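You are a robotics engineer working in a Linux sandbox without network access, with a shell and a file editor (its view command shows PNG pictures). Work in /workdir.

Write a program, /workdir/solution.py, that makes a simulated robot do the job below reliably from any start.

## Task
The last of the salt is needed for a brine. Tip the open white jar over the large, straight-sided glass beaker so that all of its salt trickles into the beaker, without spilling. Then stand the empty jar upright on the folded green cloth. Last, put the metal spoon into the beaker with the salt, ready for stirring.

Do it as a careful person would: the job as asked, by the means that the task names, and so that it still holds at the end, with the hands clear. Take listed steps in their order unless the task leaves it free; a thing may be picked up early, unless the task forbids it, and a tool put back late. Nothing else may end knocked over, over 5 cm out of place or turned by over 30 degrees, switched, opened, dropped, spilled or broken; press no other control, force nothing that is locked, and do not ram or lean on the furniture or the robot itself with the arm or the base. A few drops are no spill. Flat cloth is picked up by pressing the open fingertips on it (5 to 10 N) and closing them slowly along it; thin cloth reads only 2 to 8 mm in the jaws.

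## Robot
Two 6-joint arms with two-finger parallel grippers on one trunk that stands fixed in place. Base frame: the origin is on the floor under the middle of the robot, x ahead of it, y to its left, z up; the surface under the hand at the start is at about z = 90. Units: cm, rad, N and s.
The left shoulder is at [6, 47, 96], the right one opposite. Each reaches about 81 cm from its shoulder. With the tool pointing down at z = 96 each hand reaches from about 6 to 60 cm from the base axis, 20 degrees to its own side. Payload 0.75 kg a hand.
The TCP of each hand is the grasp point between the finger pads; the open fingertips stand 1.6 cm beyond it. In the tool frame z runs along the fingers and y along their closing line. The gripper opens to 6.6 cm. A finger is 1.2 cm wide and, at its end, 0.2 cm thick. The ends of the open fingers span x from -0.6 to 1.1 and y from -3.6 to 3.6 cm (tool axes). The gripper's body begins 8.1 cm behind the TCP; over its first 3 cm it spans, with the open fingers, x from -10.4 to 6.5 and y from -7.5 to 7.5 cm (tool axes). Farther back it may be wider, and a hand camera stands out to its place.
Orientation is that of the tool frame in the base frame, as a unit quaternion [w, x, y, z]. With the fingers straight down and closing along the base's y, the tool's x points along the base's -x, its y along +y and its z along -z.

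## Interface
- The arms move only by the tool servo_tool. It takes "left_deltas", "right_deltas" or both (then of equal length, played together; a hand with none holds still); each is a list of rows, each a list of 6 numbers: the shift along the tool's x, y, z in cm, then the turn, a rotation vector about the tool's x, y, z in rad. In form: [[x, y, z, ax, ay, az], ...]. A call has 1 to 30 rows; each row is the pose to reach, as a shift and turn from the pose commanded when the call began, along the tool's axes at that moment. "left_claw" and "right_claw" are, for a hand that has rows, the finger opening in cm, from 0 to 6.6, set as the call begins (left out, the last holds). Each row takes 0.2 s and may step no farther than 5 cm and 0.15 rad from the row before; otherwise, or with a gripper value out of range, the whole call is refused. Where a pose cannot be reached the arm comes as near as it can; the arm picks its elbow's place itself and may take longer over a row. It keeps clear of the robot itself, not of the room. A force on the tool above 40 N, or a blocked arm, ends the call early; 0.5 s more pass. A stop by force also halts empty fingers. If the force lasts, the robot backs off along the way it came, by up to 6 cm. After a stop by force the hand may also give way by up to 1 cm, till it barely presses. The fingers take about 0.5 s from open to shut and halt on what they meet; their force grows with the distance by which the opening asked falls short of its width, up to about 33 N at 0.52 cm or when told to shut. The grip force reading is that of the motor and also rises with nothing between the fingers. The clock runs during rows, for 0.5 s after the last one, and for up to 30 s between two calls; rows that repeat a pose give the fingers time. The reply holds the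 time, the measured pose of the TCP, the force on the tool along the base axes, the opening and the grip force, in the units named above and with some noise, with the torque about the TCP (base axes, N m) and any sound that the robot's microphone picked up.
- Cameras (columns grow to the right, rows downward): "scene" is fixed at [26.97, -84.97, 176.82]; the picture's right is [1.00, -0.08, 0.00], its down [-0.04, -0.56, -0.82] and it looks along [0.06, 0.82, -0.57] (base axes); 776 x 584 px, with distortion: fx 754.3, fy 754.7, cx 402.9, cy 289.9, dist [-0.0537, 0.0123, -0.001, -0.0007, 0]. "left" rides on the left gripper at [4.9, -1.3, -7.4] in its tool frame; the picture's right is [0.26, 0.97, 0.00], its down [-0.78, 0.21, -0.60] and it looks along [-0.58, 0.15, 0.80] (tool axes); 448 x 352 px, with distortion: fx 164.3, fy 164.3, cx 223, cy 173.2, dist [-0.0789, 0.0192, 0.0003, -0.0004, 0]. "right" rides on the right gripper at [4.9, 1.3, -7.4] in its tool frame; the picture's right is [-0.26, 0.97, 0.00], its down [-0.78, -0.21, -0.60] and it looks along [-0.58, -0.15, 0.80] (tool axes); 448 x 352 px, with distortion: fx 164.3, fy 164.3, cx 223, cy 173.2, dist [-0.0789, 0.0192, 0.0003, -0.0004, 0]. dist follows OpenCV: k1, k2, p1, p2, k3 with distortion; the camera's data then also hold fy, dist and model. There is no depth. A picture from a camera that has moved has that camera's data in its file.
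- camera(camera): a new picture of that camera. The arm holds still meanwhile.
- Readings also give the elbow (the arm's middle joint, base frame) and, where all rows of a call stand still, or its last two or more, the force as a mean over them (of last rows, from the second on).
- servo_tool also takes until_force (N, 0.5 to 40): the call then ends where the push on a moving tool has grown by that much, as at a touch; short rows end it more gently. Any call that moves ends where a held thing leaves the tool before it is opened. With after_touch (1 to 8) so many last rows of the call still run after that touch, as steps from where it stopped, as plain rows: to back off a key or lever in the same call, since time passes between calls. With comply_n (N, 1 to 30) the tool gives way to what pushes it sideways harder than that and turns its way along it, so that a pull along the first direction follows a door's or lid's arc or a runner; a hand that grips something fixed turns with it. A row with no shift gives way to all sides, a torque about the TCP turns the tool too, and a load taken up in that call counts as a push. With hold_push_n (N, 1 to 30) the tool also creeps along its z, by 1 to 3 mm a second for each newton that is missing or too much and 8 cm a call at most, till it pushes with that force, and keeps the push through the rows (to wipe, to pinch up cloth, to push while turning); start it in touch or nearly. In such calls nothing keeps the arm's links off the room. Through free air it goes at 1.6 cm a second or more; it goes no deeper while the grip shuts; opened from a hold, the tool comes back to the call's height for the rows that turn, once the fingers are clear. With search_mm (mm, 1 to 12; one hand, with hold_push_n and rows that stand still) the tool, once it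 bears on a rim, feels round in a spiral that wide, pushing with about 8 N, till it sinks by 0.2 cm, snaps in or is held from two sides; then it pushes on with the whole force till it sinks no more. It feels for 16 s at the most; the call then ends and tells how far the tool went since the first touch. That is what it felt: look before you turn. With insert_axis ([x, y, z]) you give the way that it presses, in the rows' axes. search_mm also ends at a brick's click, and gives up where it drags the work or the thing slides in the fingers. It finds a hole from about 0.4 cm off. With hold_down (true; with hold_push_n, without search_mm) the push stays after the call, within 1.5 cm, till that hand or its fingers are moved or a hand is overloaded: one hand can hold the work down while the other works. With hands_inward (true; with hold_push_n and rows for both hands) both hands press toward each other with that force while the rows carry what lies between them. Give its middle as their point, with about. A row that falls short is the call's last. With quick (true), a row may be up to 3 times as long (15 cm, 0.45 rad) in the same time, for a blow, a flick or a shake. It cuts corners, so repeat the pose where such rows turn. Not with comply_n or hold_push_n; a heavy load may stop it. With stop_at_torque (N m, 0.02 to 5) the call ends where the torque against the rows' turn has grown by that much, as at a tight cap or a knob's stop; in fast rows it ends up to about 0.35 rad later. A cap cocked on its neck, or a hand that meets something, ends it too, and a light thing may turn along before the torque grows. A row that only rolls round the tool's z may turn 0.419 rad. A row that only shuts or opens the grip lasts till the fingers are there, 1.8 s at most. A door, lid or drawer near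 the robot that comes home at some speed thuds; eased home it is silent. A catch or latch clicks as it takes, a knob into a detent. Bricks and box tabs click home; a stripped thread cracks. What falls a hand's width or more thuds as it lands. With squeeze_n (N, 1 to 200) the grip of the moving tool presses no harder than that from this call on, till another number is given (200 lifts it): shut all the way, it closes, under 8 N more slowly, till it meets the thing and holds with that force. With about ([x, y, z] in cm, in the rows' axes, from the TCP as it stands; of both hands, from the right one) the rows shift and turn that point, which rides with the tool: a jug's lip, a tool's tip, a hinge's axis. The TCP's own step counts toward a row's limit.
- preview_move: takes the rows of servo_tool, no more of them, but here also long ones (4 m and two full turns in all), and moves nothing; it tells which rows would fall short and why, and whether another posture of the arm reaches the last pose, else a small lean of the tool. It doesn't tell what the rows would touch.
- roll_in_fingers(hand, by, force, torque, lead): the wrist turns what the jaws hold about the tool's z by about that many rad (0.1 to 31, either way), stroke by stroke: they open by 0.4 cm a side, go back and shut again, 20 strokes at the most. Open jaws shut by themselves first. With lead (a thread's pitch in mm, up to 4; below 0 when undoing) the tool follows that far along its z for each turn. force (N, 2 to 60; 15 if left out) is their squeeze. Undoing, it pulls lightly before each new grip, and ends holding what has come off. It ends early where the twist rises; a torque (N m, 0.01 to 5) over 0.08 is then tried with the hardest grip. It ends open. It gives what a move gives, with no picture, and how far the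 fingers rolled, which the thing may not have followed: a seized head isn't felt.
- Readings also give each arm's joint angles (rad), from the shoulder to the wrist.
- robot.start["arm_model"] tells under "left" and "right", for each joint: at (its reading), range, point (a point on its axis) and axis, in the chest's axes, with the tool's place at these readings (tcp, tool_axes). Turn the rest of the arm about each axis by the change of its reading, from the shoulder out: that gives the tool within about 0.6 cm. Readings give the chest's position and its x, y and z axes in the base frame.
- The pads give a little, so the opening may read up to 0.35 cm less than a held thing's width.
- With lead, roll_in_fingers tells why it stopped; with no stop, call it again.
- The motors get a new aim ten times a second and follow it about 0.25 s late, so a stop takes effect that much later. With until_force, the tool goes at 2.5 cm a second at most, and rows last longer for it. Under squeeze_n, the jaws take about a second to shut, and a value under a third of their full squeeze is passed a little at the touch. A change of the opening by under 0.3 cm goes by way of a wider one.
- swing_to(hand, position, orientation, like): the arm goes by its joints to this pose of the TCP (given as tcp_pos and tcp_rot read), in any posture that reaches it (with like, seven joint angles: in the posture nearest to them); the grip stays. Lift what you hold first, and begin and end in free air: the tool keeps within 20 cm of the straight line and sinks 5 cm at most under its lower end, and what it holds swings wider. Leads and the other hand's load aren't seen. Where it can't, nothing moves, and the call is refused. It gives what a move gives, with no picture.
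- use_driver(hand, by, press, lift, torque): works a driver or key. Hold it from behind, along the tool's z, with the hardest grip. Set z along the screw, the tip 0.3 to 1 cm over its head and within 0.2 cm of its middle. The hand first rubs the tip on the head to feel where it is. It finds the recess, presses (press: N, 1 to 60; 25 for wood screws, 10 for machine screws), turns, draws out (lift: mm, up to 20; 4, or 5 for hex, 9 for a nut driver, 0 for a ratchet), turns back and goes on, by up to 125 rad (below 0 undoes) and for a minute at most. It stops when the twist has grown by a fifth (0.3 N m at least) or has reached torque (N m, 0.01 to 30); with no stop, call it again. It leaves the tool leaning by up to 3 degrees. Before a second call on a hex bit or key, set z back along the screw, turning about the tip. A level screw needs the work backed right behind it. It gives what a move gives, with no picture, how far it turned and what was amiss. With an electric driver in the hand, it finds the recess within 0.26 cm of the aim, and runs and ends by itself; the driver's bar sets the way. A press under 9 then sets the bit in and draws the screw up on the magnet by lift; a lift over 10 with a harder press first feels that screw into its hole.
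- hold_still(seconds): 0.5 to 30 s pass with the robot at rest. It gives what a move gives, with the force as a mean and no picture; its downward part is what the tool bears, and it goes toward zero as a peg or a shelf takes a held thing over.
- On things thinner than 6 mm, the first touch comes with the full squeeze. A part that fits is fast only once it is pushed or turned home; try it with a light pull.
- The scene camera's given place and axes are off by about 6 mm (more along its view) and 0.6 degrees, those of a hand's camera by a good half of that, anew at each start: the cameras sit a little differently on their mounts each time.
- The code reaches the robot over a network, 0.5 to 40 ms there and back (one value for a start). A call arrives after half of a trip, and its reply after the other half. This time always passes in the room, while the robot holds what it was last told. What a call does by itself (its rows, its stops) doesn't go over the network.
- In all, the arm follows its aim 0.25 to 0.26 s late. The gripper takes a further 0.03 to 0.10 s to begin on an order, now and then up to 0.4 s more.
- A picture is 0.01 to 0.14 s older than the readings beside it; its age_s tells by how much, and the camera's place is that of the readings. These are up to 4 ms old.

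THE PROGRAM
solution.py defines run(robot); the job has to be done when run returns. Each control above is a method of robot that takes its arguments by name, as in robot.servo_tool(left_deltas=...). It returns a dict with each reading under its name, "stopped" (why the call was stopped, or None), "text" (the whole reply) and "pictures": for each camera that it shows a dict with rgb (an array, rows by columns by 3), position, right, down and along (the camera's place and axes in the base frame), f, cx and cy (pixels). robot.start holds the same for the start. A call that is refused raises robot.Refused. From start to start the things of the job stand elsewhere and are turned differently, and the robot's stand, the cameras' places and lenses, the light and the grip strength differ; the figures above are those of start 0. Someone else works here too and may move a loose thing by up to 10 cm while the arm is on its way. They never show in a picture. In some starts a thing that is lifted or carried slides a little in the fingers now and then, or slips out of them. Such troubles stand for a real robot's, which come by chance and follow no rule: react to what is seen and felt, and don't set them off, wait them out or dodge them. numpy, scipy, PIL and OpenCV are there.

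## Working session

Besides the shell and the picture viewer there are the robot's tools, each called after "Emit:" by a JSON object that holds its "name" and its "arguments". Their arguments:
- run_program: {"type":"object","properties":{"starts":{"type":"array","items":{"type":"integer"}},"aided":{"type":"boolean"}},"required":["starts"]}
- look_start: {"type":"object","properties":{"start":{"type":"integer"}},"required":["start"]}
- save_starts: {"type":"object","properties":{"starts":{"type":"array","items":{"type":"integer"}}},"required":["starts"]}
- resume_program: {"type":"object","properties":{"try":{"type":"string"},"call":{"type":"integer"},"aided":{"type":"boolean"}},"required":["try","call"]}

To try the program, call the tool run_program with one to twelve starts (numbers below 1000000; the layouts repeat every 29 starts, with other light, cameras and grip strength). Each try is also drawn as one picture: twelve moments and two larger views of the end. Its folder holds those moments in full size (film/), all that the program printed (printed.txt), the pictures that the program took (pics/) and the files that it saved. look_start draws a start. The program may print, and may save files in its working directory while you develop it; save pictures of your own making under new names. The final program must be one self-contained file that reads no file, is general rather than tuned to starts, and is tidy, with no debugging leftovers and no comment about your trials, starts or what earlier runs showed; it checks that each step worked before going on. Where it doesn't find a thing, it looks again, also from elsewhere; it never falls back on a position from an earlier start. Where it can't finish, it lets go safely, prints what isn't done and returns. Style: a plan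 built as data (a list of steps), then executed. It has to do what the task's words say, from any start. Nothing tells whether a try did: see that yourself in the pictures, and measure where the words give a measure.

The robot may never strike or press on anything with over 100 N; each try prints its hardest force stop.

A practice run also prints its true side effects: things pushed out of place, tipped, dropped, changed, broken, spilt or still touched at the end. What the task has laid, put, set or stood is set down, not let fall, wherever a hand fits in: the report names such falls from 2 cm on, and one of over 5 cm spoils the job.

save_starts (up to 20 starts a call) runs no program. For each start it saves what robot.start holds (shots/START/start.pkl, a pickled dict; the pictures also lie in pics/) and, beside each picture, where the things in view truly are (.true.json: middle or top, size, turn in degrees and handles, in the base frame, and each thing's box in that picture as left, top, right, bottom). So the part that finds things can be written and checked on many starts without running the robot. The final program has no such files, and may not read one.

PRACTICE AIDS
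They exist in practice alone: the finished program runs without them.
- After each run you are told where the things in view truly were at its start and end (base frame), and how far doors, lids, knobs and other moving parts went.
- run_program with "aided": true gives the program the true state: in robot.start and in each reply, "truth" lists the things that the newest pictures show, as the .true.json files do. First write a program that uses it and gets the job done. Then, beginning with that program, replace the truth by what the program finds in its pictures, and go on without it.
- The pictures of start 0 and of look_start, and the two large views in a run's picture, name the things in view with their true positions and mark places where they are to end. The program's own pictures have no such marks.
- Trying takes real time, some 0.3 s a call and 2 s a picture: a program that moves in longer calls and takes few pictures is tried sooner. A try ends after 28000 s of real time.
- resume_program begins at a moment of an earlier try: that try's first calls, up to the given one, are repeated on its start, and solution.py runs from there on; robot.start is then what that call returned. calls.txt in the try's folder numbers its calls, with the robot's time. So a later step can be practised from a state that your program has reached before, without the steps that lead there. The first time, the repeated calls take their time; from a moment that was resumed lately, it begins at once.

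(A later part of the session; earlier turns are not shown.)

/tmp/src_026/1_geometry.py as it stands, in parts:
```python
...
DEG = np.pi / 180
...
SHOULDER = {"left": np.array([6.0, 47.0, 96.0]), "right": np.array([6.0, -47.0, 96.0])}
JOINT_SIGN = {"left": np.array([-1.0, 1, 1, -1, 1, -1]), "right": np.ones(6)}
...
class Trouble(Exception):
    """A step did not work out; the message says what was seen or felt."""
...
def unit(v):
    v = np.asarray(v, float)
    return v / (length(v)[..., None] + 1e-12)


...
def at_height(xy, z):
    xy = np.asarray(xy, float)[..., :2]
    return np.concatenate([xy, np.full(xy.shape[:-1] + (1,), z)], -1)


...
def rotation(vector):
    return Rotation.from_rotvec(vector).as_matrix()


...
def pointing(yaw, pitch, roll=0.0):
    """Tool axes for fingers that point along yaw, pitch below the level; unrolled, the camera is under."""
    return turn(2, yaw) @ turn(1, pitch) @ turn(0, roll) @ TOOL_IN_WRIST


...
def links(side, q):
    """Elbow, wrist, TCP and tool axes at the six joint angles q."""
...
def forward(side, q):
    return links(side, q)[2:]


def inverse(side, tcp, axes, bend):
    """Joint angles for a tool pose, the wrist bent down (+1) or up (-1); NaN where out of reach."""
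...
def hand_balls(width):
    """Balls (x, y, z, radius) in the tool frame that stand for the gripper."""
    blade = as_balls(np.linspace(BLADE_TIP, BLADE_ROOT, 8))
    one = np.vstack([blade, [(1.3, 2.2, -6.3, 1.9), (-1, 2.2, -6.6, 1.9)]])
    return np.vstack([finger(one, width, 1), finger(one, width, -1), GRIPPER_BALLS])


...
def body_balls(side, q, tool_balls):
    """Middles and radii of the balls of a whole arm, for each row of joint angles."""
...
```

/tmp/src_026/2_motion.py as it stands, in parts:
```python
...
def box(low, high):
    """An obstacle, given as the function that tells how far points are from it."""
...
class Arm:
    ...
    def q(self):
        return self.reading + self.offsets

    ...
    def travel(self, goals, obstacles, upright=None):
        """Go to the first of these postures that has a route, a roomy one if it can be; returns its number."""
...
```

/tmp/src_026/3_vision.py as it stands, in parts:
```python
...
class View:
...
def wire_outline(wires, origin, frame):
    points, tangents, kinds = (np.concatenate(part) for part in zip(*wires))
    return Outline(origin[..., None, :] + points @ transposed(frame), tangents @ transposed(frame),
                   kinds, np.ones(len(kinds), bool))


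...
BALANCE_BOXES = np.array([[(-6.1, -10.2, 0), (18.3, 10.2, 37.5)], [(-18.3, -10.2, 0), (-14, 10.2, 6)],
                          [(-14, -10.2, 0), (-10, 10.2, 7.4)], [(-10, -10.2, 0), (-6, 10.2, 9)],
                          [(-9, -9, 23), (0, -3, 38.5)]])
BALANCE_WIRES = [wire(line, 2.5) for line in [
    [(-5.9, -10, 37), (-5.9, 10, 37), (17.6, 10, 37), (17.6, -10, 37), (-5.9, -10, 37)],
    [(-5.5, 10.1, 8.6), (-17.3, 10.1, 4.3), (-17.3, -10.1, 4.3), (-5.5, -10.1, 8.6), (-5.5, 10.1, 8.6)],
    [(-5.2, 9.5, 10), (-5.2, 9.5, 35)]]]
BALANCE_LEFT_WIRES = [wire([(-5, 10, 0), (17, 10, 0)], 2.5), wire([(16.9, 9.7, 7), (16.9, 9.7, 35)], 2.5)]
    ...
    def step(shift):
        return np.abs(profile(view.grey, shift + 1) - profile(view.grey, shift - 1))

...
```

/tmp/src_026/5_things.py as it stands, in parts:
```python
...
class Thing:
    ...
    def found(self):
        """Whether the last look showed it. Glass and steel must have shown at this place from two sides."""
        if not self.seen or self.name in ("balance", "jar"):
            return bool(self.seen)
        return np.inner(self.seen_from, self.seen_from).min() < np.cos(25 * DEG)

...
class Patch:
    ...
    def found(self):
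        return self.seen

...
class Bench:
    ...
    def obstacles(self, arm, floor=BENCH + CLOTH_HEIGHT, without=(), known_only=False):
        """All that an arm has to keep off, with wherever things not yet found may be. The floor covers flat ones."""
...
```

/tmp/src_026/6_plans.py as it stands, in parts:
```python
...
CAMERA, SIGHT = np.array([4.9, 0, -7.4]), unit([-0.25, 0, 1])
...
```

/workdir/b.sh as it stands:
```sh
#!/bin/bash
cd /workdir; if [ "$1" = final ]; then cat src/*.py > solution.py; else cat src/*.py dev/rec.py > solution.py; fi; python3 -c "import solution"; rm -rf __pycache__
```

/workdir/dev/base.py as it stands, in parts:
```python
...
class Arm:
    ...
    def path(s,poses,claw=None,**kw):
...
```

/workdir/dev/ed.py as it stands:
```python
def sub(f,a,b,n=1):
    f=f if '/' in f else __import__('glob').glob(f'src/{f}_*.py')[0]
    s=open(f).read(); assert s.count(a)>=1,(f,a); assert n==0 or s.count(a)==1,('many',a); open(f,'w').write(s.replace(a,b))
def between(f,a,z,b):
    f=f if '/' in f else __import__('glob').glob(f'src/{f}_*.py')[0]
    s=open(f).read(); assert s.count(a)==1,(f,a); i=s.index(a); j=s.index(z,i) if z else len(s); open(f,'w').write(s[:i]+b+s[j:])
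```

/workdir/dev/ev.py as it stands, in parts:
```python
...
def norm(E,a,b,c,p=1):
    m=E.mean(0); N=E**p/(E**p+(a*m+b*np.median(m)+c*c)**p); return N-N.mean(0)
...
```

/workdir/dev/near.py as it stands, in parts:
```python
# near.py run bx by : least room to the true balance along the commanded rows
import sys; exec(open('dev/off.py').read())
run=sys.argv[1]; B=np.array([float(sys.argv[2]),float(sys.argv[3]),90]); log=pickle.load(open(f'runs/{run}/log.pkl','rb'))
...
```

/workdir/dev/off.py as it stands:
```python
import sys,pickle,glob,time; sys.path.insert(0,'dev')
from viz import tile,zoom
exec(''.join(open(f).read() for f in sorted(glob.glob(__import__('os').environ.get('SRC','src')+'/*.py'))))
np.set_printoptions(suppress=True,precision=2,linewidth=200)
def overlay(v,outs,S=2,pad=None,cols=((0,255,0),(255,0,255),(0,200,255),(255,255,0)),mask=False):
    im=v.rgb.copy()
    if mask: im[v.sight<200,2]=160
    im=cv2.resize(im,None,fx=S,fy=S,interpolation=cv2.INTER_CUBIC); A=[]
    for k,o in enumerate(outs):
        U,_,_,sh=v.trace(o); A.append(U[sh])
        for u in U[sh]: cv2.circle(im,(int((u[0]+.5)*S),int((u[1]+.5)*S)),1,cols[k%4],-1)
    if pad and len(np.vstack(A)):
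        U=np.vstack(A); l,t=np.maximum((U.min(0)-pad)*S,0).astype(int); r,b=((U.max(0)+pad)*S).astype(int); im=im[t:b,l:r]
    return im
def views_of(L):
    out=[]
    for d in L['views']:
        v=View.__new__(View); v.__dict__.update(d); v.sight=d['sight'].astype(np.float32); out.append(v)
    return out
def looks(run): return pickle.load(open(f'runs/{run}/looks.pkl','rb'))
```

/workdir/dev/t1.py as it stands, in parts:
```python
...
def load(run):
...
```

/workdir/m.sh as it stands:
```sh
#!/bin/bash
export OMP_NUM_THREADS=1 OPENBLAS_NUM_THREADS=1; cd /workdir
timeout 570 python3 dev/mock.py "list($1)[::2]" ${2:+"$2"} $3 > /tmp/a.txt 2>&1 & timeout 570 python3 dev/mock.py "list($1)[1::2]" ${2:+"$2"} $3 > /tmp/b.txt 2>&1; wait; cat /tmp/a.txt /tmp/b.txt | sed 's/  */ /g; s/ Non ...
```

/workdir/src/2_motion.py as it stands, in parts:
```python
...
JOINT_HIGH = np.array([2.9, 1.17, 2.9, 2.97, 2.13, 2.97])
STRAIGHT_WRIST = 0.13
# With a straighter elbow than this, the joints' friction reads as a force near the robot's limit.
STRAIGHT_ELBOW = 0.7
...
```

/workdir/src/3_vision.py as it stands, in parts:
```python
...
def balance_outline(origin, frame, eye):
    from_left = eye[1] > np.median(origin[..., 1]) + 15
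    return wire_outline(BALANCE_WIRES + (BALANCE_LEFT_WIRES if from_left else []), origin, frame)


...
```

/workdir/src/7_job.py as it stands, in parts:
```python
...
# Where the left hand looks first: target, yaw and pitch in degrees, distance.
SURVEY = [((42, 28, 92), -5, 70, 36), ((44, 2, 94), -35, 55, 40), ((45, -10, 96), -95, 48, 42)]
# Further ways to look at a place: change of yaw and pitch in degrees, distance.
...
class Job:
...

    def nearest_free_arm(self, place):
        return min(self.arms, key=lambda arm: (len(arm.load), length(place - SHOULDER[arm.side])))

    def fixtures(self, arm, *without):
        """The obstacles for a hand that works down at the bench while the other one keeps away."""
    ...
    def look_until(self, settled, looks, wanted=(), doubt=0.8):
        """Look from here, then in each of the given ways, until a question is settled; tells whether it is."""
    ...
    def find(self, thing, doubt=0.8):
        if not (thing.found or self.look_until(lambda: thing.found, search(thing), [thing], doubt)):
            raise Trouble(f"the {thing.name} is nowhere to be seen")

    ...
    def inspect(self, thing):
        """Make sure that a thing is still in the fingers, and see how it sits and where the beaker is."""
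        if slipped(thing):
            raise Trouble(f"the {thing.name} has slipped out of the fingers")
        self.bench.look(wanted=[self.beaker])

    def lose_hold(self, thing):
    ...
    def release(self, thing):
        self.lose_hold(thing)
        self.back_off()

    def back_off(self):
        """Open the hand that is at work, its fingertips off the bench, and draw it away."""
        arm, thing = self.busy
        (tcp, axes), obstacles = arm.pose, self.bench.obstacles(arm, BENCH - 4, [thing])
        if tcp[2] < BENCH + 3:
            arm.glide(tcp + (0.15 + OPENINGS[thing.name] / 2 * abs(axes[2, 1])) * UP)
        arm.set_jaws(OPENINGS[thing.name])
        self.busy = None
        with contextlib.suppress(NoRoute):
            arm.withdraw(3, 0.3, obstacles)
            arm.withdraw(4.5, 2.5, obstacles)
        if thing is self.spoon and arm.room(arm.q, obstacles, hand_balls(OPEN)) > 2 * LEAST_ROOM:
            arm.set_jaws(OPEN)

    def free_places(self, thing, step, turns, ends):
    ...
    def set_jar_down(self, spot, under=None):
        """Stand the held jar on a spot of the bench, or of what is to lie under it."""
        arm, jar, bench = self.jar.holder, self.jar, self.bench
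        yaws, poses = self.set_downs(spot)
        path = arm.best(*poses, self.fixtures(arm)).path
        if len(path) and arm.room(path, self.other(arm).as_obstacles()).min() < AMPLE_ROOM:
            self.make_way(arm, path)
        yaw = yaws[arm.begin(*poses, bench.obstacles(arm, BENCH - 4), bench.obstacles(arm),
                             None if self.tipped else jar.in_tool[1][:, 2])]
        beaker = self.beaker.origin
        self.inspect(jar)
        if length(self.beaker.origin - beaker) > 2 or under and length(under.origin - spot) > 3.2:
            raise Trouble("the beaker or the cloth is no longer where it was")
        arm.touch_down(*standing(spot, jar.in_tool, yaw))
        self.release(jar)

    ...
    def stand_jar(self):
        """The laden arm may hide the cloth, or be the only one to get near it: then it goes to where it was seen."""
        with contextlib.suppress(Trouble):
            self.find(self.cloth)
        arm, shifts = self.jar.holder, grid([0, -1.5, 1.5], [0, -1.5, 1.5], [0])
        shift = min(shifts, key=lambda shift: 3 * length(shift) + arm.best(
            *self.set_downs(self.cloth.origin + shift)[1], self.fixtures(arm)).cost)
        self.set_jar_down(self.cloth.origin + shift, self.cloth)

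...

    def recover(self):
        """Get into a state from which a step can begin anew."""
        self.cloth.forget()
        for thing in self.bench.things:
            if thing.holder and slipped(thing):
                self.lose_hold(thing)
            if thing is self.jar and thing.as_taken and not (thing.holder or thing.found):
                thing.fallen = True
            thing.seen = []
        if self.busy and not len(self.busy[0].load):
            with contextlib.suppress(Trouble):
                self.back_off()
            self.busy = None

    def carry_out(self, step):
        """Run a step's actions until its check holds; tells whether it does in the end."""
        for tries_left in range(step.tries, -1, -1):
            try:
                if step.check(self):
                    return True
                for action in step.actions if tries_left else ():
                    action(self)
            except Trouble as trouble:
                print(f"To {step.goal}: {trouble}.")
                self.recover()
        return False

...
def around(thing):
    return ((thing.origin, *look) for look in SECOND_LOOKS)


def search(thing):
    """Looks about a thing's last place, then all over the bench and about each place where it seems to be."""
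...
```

View /workdir/runs/026_start145/film.png

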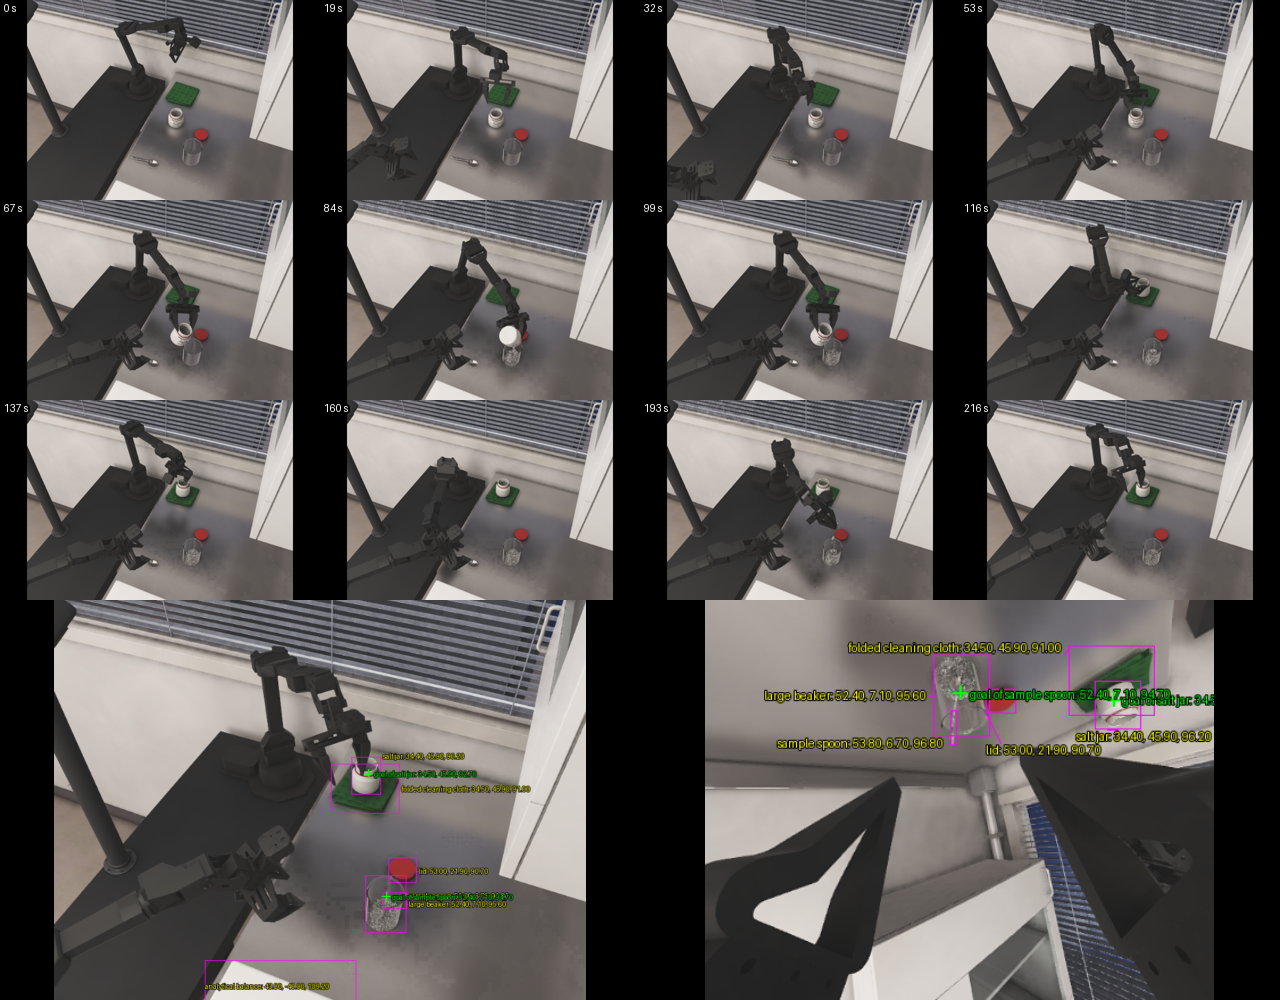

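```bash
cd /workdir && python3 - <<'E'
import glob,re,json
import numpy as np
rows=[]
for f in sorted(glob.glob('runs/0[12]*/out.txt')):
    if int(f[5:8])<17: continue
    s=int(re.search(r'start(\d+)',f)[1])
    T={}
    for c in ('scene','left','right'): T.update({x['name']:x for x in json.load(open(f'shots/{s%29}/pics/000_{c}.true.json'))['things']})
    B=np.array(T['analytical balance']['centre'][:2]); good=[];bad=[(0,'')]
    for l in open(f):
        if l.startswith(' look'): break
        m=re.match(r'\s+rival balance \[(.*?)\] (\w+) ([-\d.]+) (.*)',l)
        if m:
            p=np.array(m[1].split(),float)[:2]
            (good if np.linalg.norm(p-B)<2.5 else bad).append((float(m[3]),m[2]+' '+m[4]+str((p-B).round())))
    rows.append((max(good) if good else (0,''),max(bad),s))
for r in sorted(rows)[:12]: print(r)
print()
for r in sorted(rows,key=lambda r:-r[1][0])[:6]: print(r)
print(len(rows),[r[2] for r in rows if 'False' in r[0][1]])
E
grep -v '^> watch' runs/026_start145/out.txt | cut -c1-200 | head -24
```

```text
((0, ''), (0, ''), 39)
((0.18, 'False l0.50/0.8[0. 0.]'), (0.23, 'False l0.55/0.8[ 1. -2.]'), 145)
((0.34, 'True l0.71/0.3 l0.49/0.9[ 0. -0.]'), (0.33, 'True l0.73/0.4 l0.46/0.9[-2.  2.]'), 103)
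((0.34, 'True s0.31/0.6 l0.62/0.9[-0. -1.]'), (0.26, 'False s0.15/0.5 l0.62/0.9[ 0. -4.]'), 106)
((0.41, 'True s0.33/0.6 l0.73/0.3 l0.53/0.8[-0. -1.]'), (0.38, 'True s0.15/0.6 r0.44/0.3 l0.76/0.3 l0.55/0.8[ 4. -1.]'), 121)
((0.42, 'True s0.33/0.6 l0.68/0.4 l0.55/0.8[-0. -1.]'), (0.14, 'False s0.18/0.6 l0.51/0.8[ 0. -4.]'), 121)
((0.42, 'True s0.33/0.6 l0.69/0.4 l0.54/0.8[-0. -1.]'), (0.13, 'False s0.18/0.6 l0.50/0.8[ 0. -4.]'), 121)
((0.42, 'True s0.33/0.6 l0.72/0.4 l0.52/0.8[-0. -1.]'), (0.21, 'False s-0.01/0.5 l0.51/0.3 l0.50/0.8[ 4. -4.]'), 121)
((0.46, 'False s0.73/0.3 l0.67/0.4 l0.43/0.9[ 0. -0.]'), (0.13, 'False l0.47/0.4 l0.34/0.9[ 1. -2.]'), 138)
((0.48, 'True s0.29/1.0 r0.58/0.3 l0.64/0.5 l0.49/0.9[-1. -1.]'), (0.27, 'False s0.20/0.9 r0.41/0.3 l0.48/0.4 l0.49/0.9[ 0. -5.]'), 140)
((0.48, 'True s0.76/0.6 l0.52/0.8[ 0. -0.]'), (0.23, 'False r0.09/0.3 l0.62/0.8[  1. -15.]'), 143)
((0.49, 'True s0.85/0.5 l0.50/0.8[ 0. -0.]'), (0.5, 'True s0.68/0.5 l0.64/0.3 l0.46/0.8[-2. -1.]'), 127)

((1.01, 'True s0.83/1.0 l0.83/0.4 l0.59/0.9[-0.  0.]'), (0.77, 'True s0.75/1.0 r0.33/0.3 l0.63/0.5 l0.47/0.8[-2.  2.]'), 47)
((0.83, 'True s0.91/0.5 l0.80/0.5 l0.62/0.9[0. 1.]'), (0.73, 'True s0.61/0.5 r0.50/0.3 l0.81/0.5 l0.62/0.9[-0. -2.]'), 53)
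((0.81, 'True s0.63/0.6 r0.71/0.3 l0.71/0.5 l0.56/0.8[-0.  0.]'), (0.72, 'True s0.60/0.6 r0.65/0.3 l0.69/0.5 l0.51/0.8[-2. -3.]'), 116)
((1.01, 'True s0.71/0.8 r0.70/0.3 l0.78/0.5 l0.62/0.8[0. 0.]'), (0.66, 'True s0.60/0.8 r0.62/0.3 l0.53/0.4 l0.52/0.7[-2. -2.]'), 39)
((0.87, 'True s0.49/0.9 l0.81/0.7 l0.64/1.0[1. 0.]'), (0.65, 'True s0.24/0.8 l0.81/0.7 l0.64/1.0[ 1. -4.]'), 55)
((0.91, 'True s0.72/1.0 r0.51/0.3 l0.71/0.4 l0.52/0.8[-0. -0.]'), (0.65, 'True s0.64/1.0 l0.59/0.4 l0.44/0.8[-3.  2.]'), 115)
97 [138, 145]
> knows_bench
> survey
   l 3.8 [ 31.9  28.8 112.4] err [ 0.08 -0.05 -0.04] q [-0.74 -0.31  1.72  0.21  1.46 -0.65]
   l 6.8 [ 26.1  14.6 116.7] err [ 0.08  0.   -0.31] q [-1.18 -0.23  1.58  0.33  1.28 -0.57]
   l 10.1 [ 40.4  16.  117.1] err [-0.04  0.14 -0.1 ] q [-0.51  0.05  1.3  -0.56  1.32  0.9 ]
     rival balance [ 44.3 -39.8  89.7] False 0.18 l0.50/0.8
     rival balance [ 45.  -42.3  90.3] False 0.23 l0.55/0.8
     rival balance [ 40.3 -40.5  89.7] False 0.19 r0.46/0.4 l0.46/0.6
     rival balance [ 43.8 -53.2  89.5] False 0.13 r0.09/0.3 l0.48/0.8
     rival jar [38.1 24.4 97.6] True 2.31 s0.96/1.0 l0.86/0.6 l0.96/1.0 l0.95/0.9
     rival beaker [ 52.6   6.  101.4] True 0.87 s0.68/0.9 l0.47/1.0 l0.56/1.0
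     rival beaker [ 52.6   6.3 100.8] True 0.9 s0.69/0.9 l0.49/1.0 l0.55/1.0
     rival beaker [ 67.5 -36.  100.9] False 0.09 r0.57/0.3
     rival beaker [ 63.8 -37.1 100.8] False 0.08 r0.54/0.3
 look #7 srllll 3.0s | J18 [38.1 25.2 94.1] s0.96 l0.86 l0.96 l0.95 | B20 [52.6  7.2 95.6] s0.69 l0.49 l0.55 | C [34.9 45.8] L [53. 21.]
> find balance 
     rival balance [ 44.3 -40.5  89.1] False 0.25 l0.58/0.8
     rival balance [ 44.5 -42.2  90.1] False 0.22 l0.54/0.8
     rival balance [ 44.  -52.7  90.3] False 0.14 l0.49/0.8 r0.16/0.3
     rival balance [ 41.3 -43.6  89.5] False 0.1 l0.41/0.7 r0.28/0.4
 look #10 slr 0.8s | J18 [38.1 25.2 94.1] s0.95 | B20 [52.5  7.2 95.6] s0.69 l0.55 | C [34.9 45.8] L [53. 22.]
   r 19.0 [ 22.3 -22.5 111.5] err [ 0.01  0.03 -0.1 ] q [ 1.28 -0.57  2.06 -0.5   1.15  0.83]
     rival balance [ 44.5 -40.2  89.4] False 0.25 l0.58/0.8
     rival balance [ 44.6 -55.8  89.1] False 0.21 l0.52/0.8
```

```bash
cd /workdir && python3 - <<'E'
import sys; sys.path.insert(0,'dev')
from ed import *
sub('3','''    from_left = eye[1] > np.median(origin[..., 1]) + 15
    return wire_outline(BALANCE_WIRES + (BALANCE_LEFT_WIRES if from_left else []), origin, frame)''','''    outline = wire_outline(BALANCE_WIRES + BALANCE_LEFT_WIRES, origin, frame)
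    always = np.arange(len(outline.kinds)) < sum(len(kinds) for *_, kinds in BALANCE_WIRES)
    return outline._replace(shown=always | (eye[1] > origin[..., 1, None] + 15))''')
sub('7','''SURVEY = [((42, 28, 92), -5, 70, 36), ((44, 2, 94), -35, 55, 40), ((45, -10, 96), -95, 48, 42)]''','''SURVEY = [((42, 28, 92), -5, 70, 36), ((44, 2, 94), -35, 55, 40), ((46, -14, 98), -65, 35, 40),
          ((45, -10, 96), -95, 48, 42)]''')
sub('7','''    def nearest_free_arm(self, place):
        return min(self.arms, key=''','''    def nearest_free_arm(self, place):
        """The right arm begins close to the balance, so it waits until that is found."""
        arms = self.arms if self.bench.balance.standing else [self.left]
        return min(arms, key=''')
sub('7','''            raise Trouble(f"the {thing.name} is nowhere to be seen")''','''            self.jar.fallen |= thing is self.jar
            raise Trouble(f"the {thing.name} is nowhere to be seen")''')
sub('7','''                self.lose_hold(thing)
            if thing is self.jar and thing.as_taken and not (thing.holder or thing.found):
                thing.fallen = True
''','''                self.lose_hold(thing)
                thing.fallen = thing is self.jar
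''')
sub('7','''    def recover(self):
        """Get into a state from which a step can begin anew."""''','''    def recover(self, trouble):
        """Get into a state from which a step can begin anew."""''')
sub('7','''            self.busy = None

    def carry_out''','''            self.busy = None
        for arm in self.arms:
            if isinstance(trouble, NoRoute) and not len(arm.load):
                with contextlib.suppress(Trouble):
                    arm.travel([np.r_[arm.q[0], FOLDED]], self.bench.obstacles(arm))

    def carry_out''')
sub('7','''            except Trouble as trouble:
                print(f"To {step.goal}: {trouble}.")
                self.recover()''','''            except (Trouble, ValueError) as trouble:
                print(f"To {step.goal}: {trouble}.")
                self.recover(trouble)''')
sub('2','STRAIGHT_WRIST = 0.13\n','FOLDED = [-0.7, 2.1, 0, 1.5, 0]\nSTRAIGHT_WRIST = 0.13\n')
sub('7','''        """The laden arm may hide the cloth, or be the only one to get near it: then it goes to where it was seen."""
        with contextlib.suppress(Trouble):
            self.find(self.cloth)
''','')
sub('7','''        """Stand the held jar on a spot of the bench, or of what is to lie under it."""''','''        """Stand the held jar on a spot of the bench, or of what is to lie under it and may be hidden by the arm."""''')
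sub('7','''        beaker = self.beaker.origin
        self.inspect(jar)
        if length''','''        beaker = self.beaker.origin
        self.inspect(jar)
        if under and not under.found:
            self.look_until(lambda: under.found, around(under))
        if length''')
exec(open('dev/off.py').read())
for side in SHOULDER: print(links(side,np.r_[0.,FOLDED]))
for t,y,p,f in SURVEY:
    ax=pointing(y*DEG,p*DEG); eye=np.array(t)-f*ax@SIGHT; print(eye,ax@unit([-.58,.15,.8]))
E
sed -n 1,60p src/1_geometry.py; grep -A3 -h '^> set_jar_down cloth' runs/02*/out.txt | grep -c 'C False'; grep -A3 -h '^> set_jar_down cloth' runs/02*/out.txt | grep -c 'look'
```

```text
(array([ -8.77,  47.  , 122.78]), array([ 20.79,  47.  , 127.88]), array([ 25.57,  47.  , 108.49]), array([[-0.97,  0.  ,  0.24],
       [ 0.  ,  1.  ,  0.  ],
       [-0.24,  0.  , -0.97]]))
(array([ -8.77, -47.  , 122.78]), array([ 20.79, -47.  , 127.88]), array([ 25.57, -47.  , 108.49]), array([[-0.97,  0.  ,  0.24],
       [ 0.  ,  1.  ,  0.  ],
       [-0.24,  0.  , -0.97]]))
[ 21.93  29.76 121.83] [ 0.83  0.08 -0.55]
[ 19.26  19.32 120.22] [ 0.85 -0.41 -0.32]
[ 30.21  19.85 112.31] [ 0.55 -0.83  0.02]
[ 48.04  24.7  119.46] [ 0.07 -0.98 -0.21]
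"""Pour the jar's salt into the glass beaker, stand the jar on the cloth, put the spoon in the beaker.

Things are found by fitting their outlines to the pictures. The same pictures calibrate the arms'
joints and the cameras, and every move is checked against a model of the arms and the bench.
Lengths are in cm and angles in rad, in the base frame unless said otherwise.
"""
import contextlib
import itertools
from collections import namedtuple
from functools import cached_property, partial

import cv2
import numpy as np
from scipy.ndimage import map_coordinates, maximum_filter
from scipy.spatial.transform import Rotation

UP = np.array([0.0, 0.0, 1.0])
DEG = np.pi / 180
BENCH = 90.0
WORK_AREA = ((22.0, 80.0), (-40.0, 60.0))

JAR_HEIGHT, JAR_RADIUS, NECK_RADIUS, MOUTH_RADIUS = 8.3, 4.0, 3.1, 2.8
BEAKER_HEIGHT, BEAKER_RADIUS, RIM_RADIUS = 11.1, 4.0, 4.2
LID_HEIGHT = 1.5
CLOTH_HEIGHT, CLOTH_HALF = 2.0, 8.0
SPOON_HALF, FLAT_HANDLE = 7.0, 0.3

OPEN = 6.6
FINGERTIP = np.array([0.35, 0.0, 1.64])
SHOULDER = {"left": np.array([6.0, 47.0, 96.0]), "right": np.array([6.0, -47.0, 96.0])}
JOINT_SIGN = {"left": np.array([-1.0, 1, 1, -1, 1, -1]), "right": np.ones(6)}
UPPER_ARM, UPPER_LEAN, FOREARM, HAND = 30.585, 0.19595, 30.0, 19.97
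TOOL_IN_WRIST = np.array([[0.0, 0, 1], [0, 1, 0], [-1, 0, 0]])


class Trouble(Exception):
    """A step did not work out; the message says what was seen or felt."""


class NoRoute(Trouble):
    """An arm can't get to a posture from where it is."""


# ---------------------------------------------------------------- geometry

def unit(v):
    v = np.asarray(v, float)
    return v / (length(v)[..., None] + 1e-12)


def length(v):
    return np.sqrt(dot(v, v))


def dot(a, b):
    return np.einsum("...i,...i->...", a, b)


def level(v):
    return np.asarray(v) * [1, 1, 0]
0
0
```

```bash
cd /workdir && sed -i 's/^FOLDED = .*/FOLDED = [-0.7, 1.85, 0, 1.7, 0]/' src/2_motion.py && python3 - <<'E'
import glob
n=0
for f in sorted(glob.glob('runs/02*/out.txt')):
    on=False
    for l in open(f):
        if l.startswith('> set_jar_down') and 'cloth' in l: on=True
        if on and l.startswith(' look'):
            on=False; n+=1
            if 'C False' in l: print(f,l[:100])
print(n)
E
./m.sh 'range(29)' '[None,1]'
```

```text
runs/020_start22/out.txt  look #70 slr 0.8s | J [-0.1  0.1  0.1]  held [-0.21  0.    0.77] [-0.99  0.   -0.16] w5.99 | B22 [-
runs/020_start23/out.txt  look #62 slr 1.0s | J [-0.5  0.1 -0.1]  held [-0.02  0.    0.55] [-0.96  0.   -0.27] w5.9 | B22 [-0
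runs/025_start132/out.txt  look #99 slr 1.5s | J [44.7 39.2 99.2]  held [-0.31  0.    0.89] [-0.99 -0.   -0.16] w6.08 | B22 [5
89
```

```bash
cd /workdir && cat > dev/near.py <<'E'
# near.py NNN : least room to the true balance along the commanded rows
import sys,json,re; exec(open('dev/off.py').read())
for run in sorted(glob.glob(f'runs/{sys.argv[1]}_*')):
  s=int(run.split('start')[1]); T={}
  for c in ('scene','left','right'): T.update({x['name']:x for x in json.load(open(f'shots/{s%29}/pics/000_{c}.true.json'))['things']})
  B=at_height(T['analytical balance']['centre'],90); log=pickle.load(open(f'{run}/log.pkl','rb'))
  obs=[box(*(B+c)) for c in BALANCE_BOXES]; last=log[0][2]; out=[]
  for k,(n,a,r) in enumerate(log):
    if isinstance(r,str) or n=='camera': continue
    for side in SHOULDER:
        q0=np.delete(last[side+'_joint angles'],2)*JOINT_SIGN[side]; q1=np.delete(r[side+'_joint angles'],2)*JOINT_SIGN[side]
        if side+'_deltas' in a:
            rows=np.array(a[side+'_deltas']); o,f=forward(side,q0); q=inverse(side,o+rows[:,:3]@f.T,f@rotation(rows[:,3:]),np.sign(q0[4]))
        elif a.get('hand')==side: q=np.linspace(q0,q1,20)
        else: continue
        m,rad=body_balls(side,q,hand_balls(r[side+'_width'])); d=np.array([np.nanmin(o_(m)-rad) for o_ in obs])
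        out.append((round(float(d.min()),1),int(d.argmin()),k,side[0]))
    last=r
  print(s,sorted(out)[:2],end=' | ')
E
python3 dev/near.py 026; ./b.sh
```

```text
134 [(2.0, 0, 9, 'r'), (2.1, 3, 96, 'r')] | 135 [(1.1, 0, 96, 'r'), (1.1, 0, 124, 'r')] | 136 [(-1.6, 4, 9, 'r'), (-0.4, 4, 10, 'r')] | 137 [(-1.6, 4, 9, 'r'), (-0.5, 4, 10, 'r')] | 138 [(-1.6, 4, 11, 'r'), (-1.1, 4, 12, 'r')] | 139 [(1.4, 0, 148, 'r'), (1.7, 0, 149, 'r')] | 140 [(-1.6, 4, 9, 'r'), (-0.5, 4, 10, 'r')] | 141 [(-0.0, 0, 10, 'r'), (0.7, 0, 13, 'r')] | 142 [(2.6, 4, 10, 'r'), (4.0, 0, 13, 'r')] | 143 [(1.4, 0, 10, 'r'), (2.0, 0, 9, 'r')] | 144 [(2.9, 0, 94, 'r'), (3.0, 0, 89, 'r')] | 145 [(-3.0, 4, 12, 'r'), (2.0, 0, 11, 'r')] | 
```

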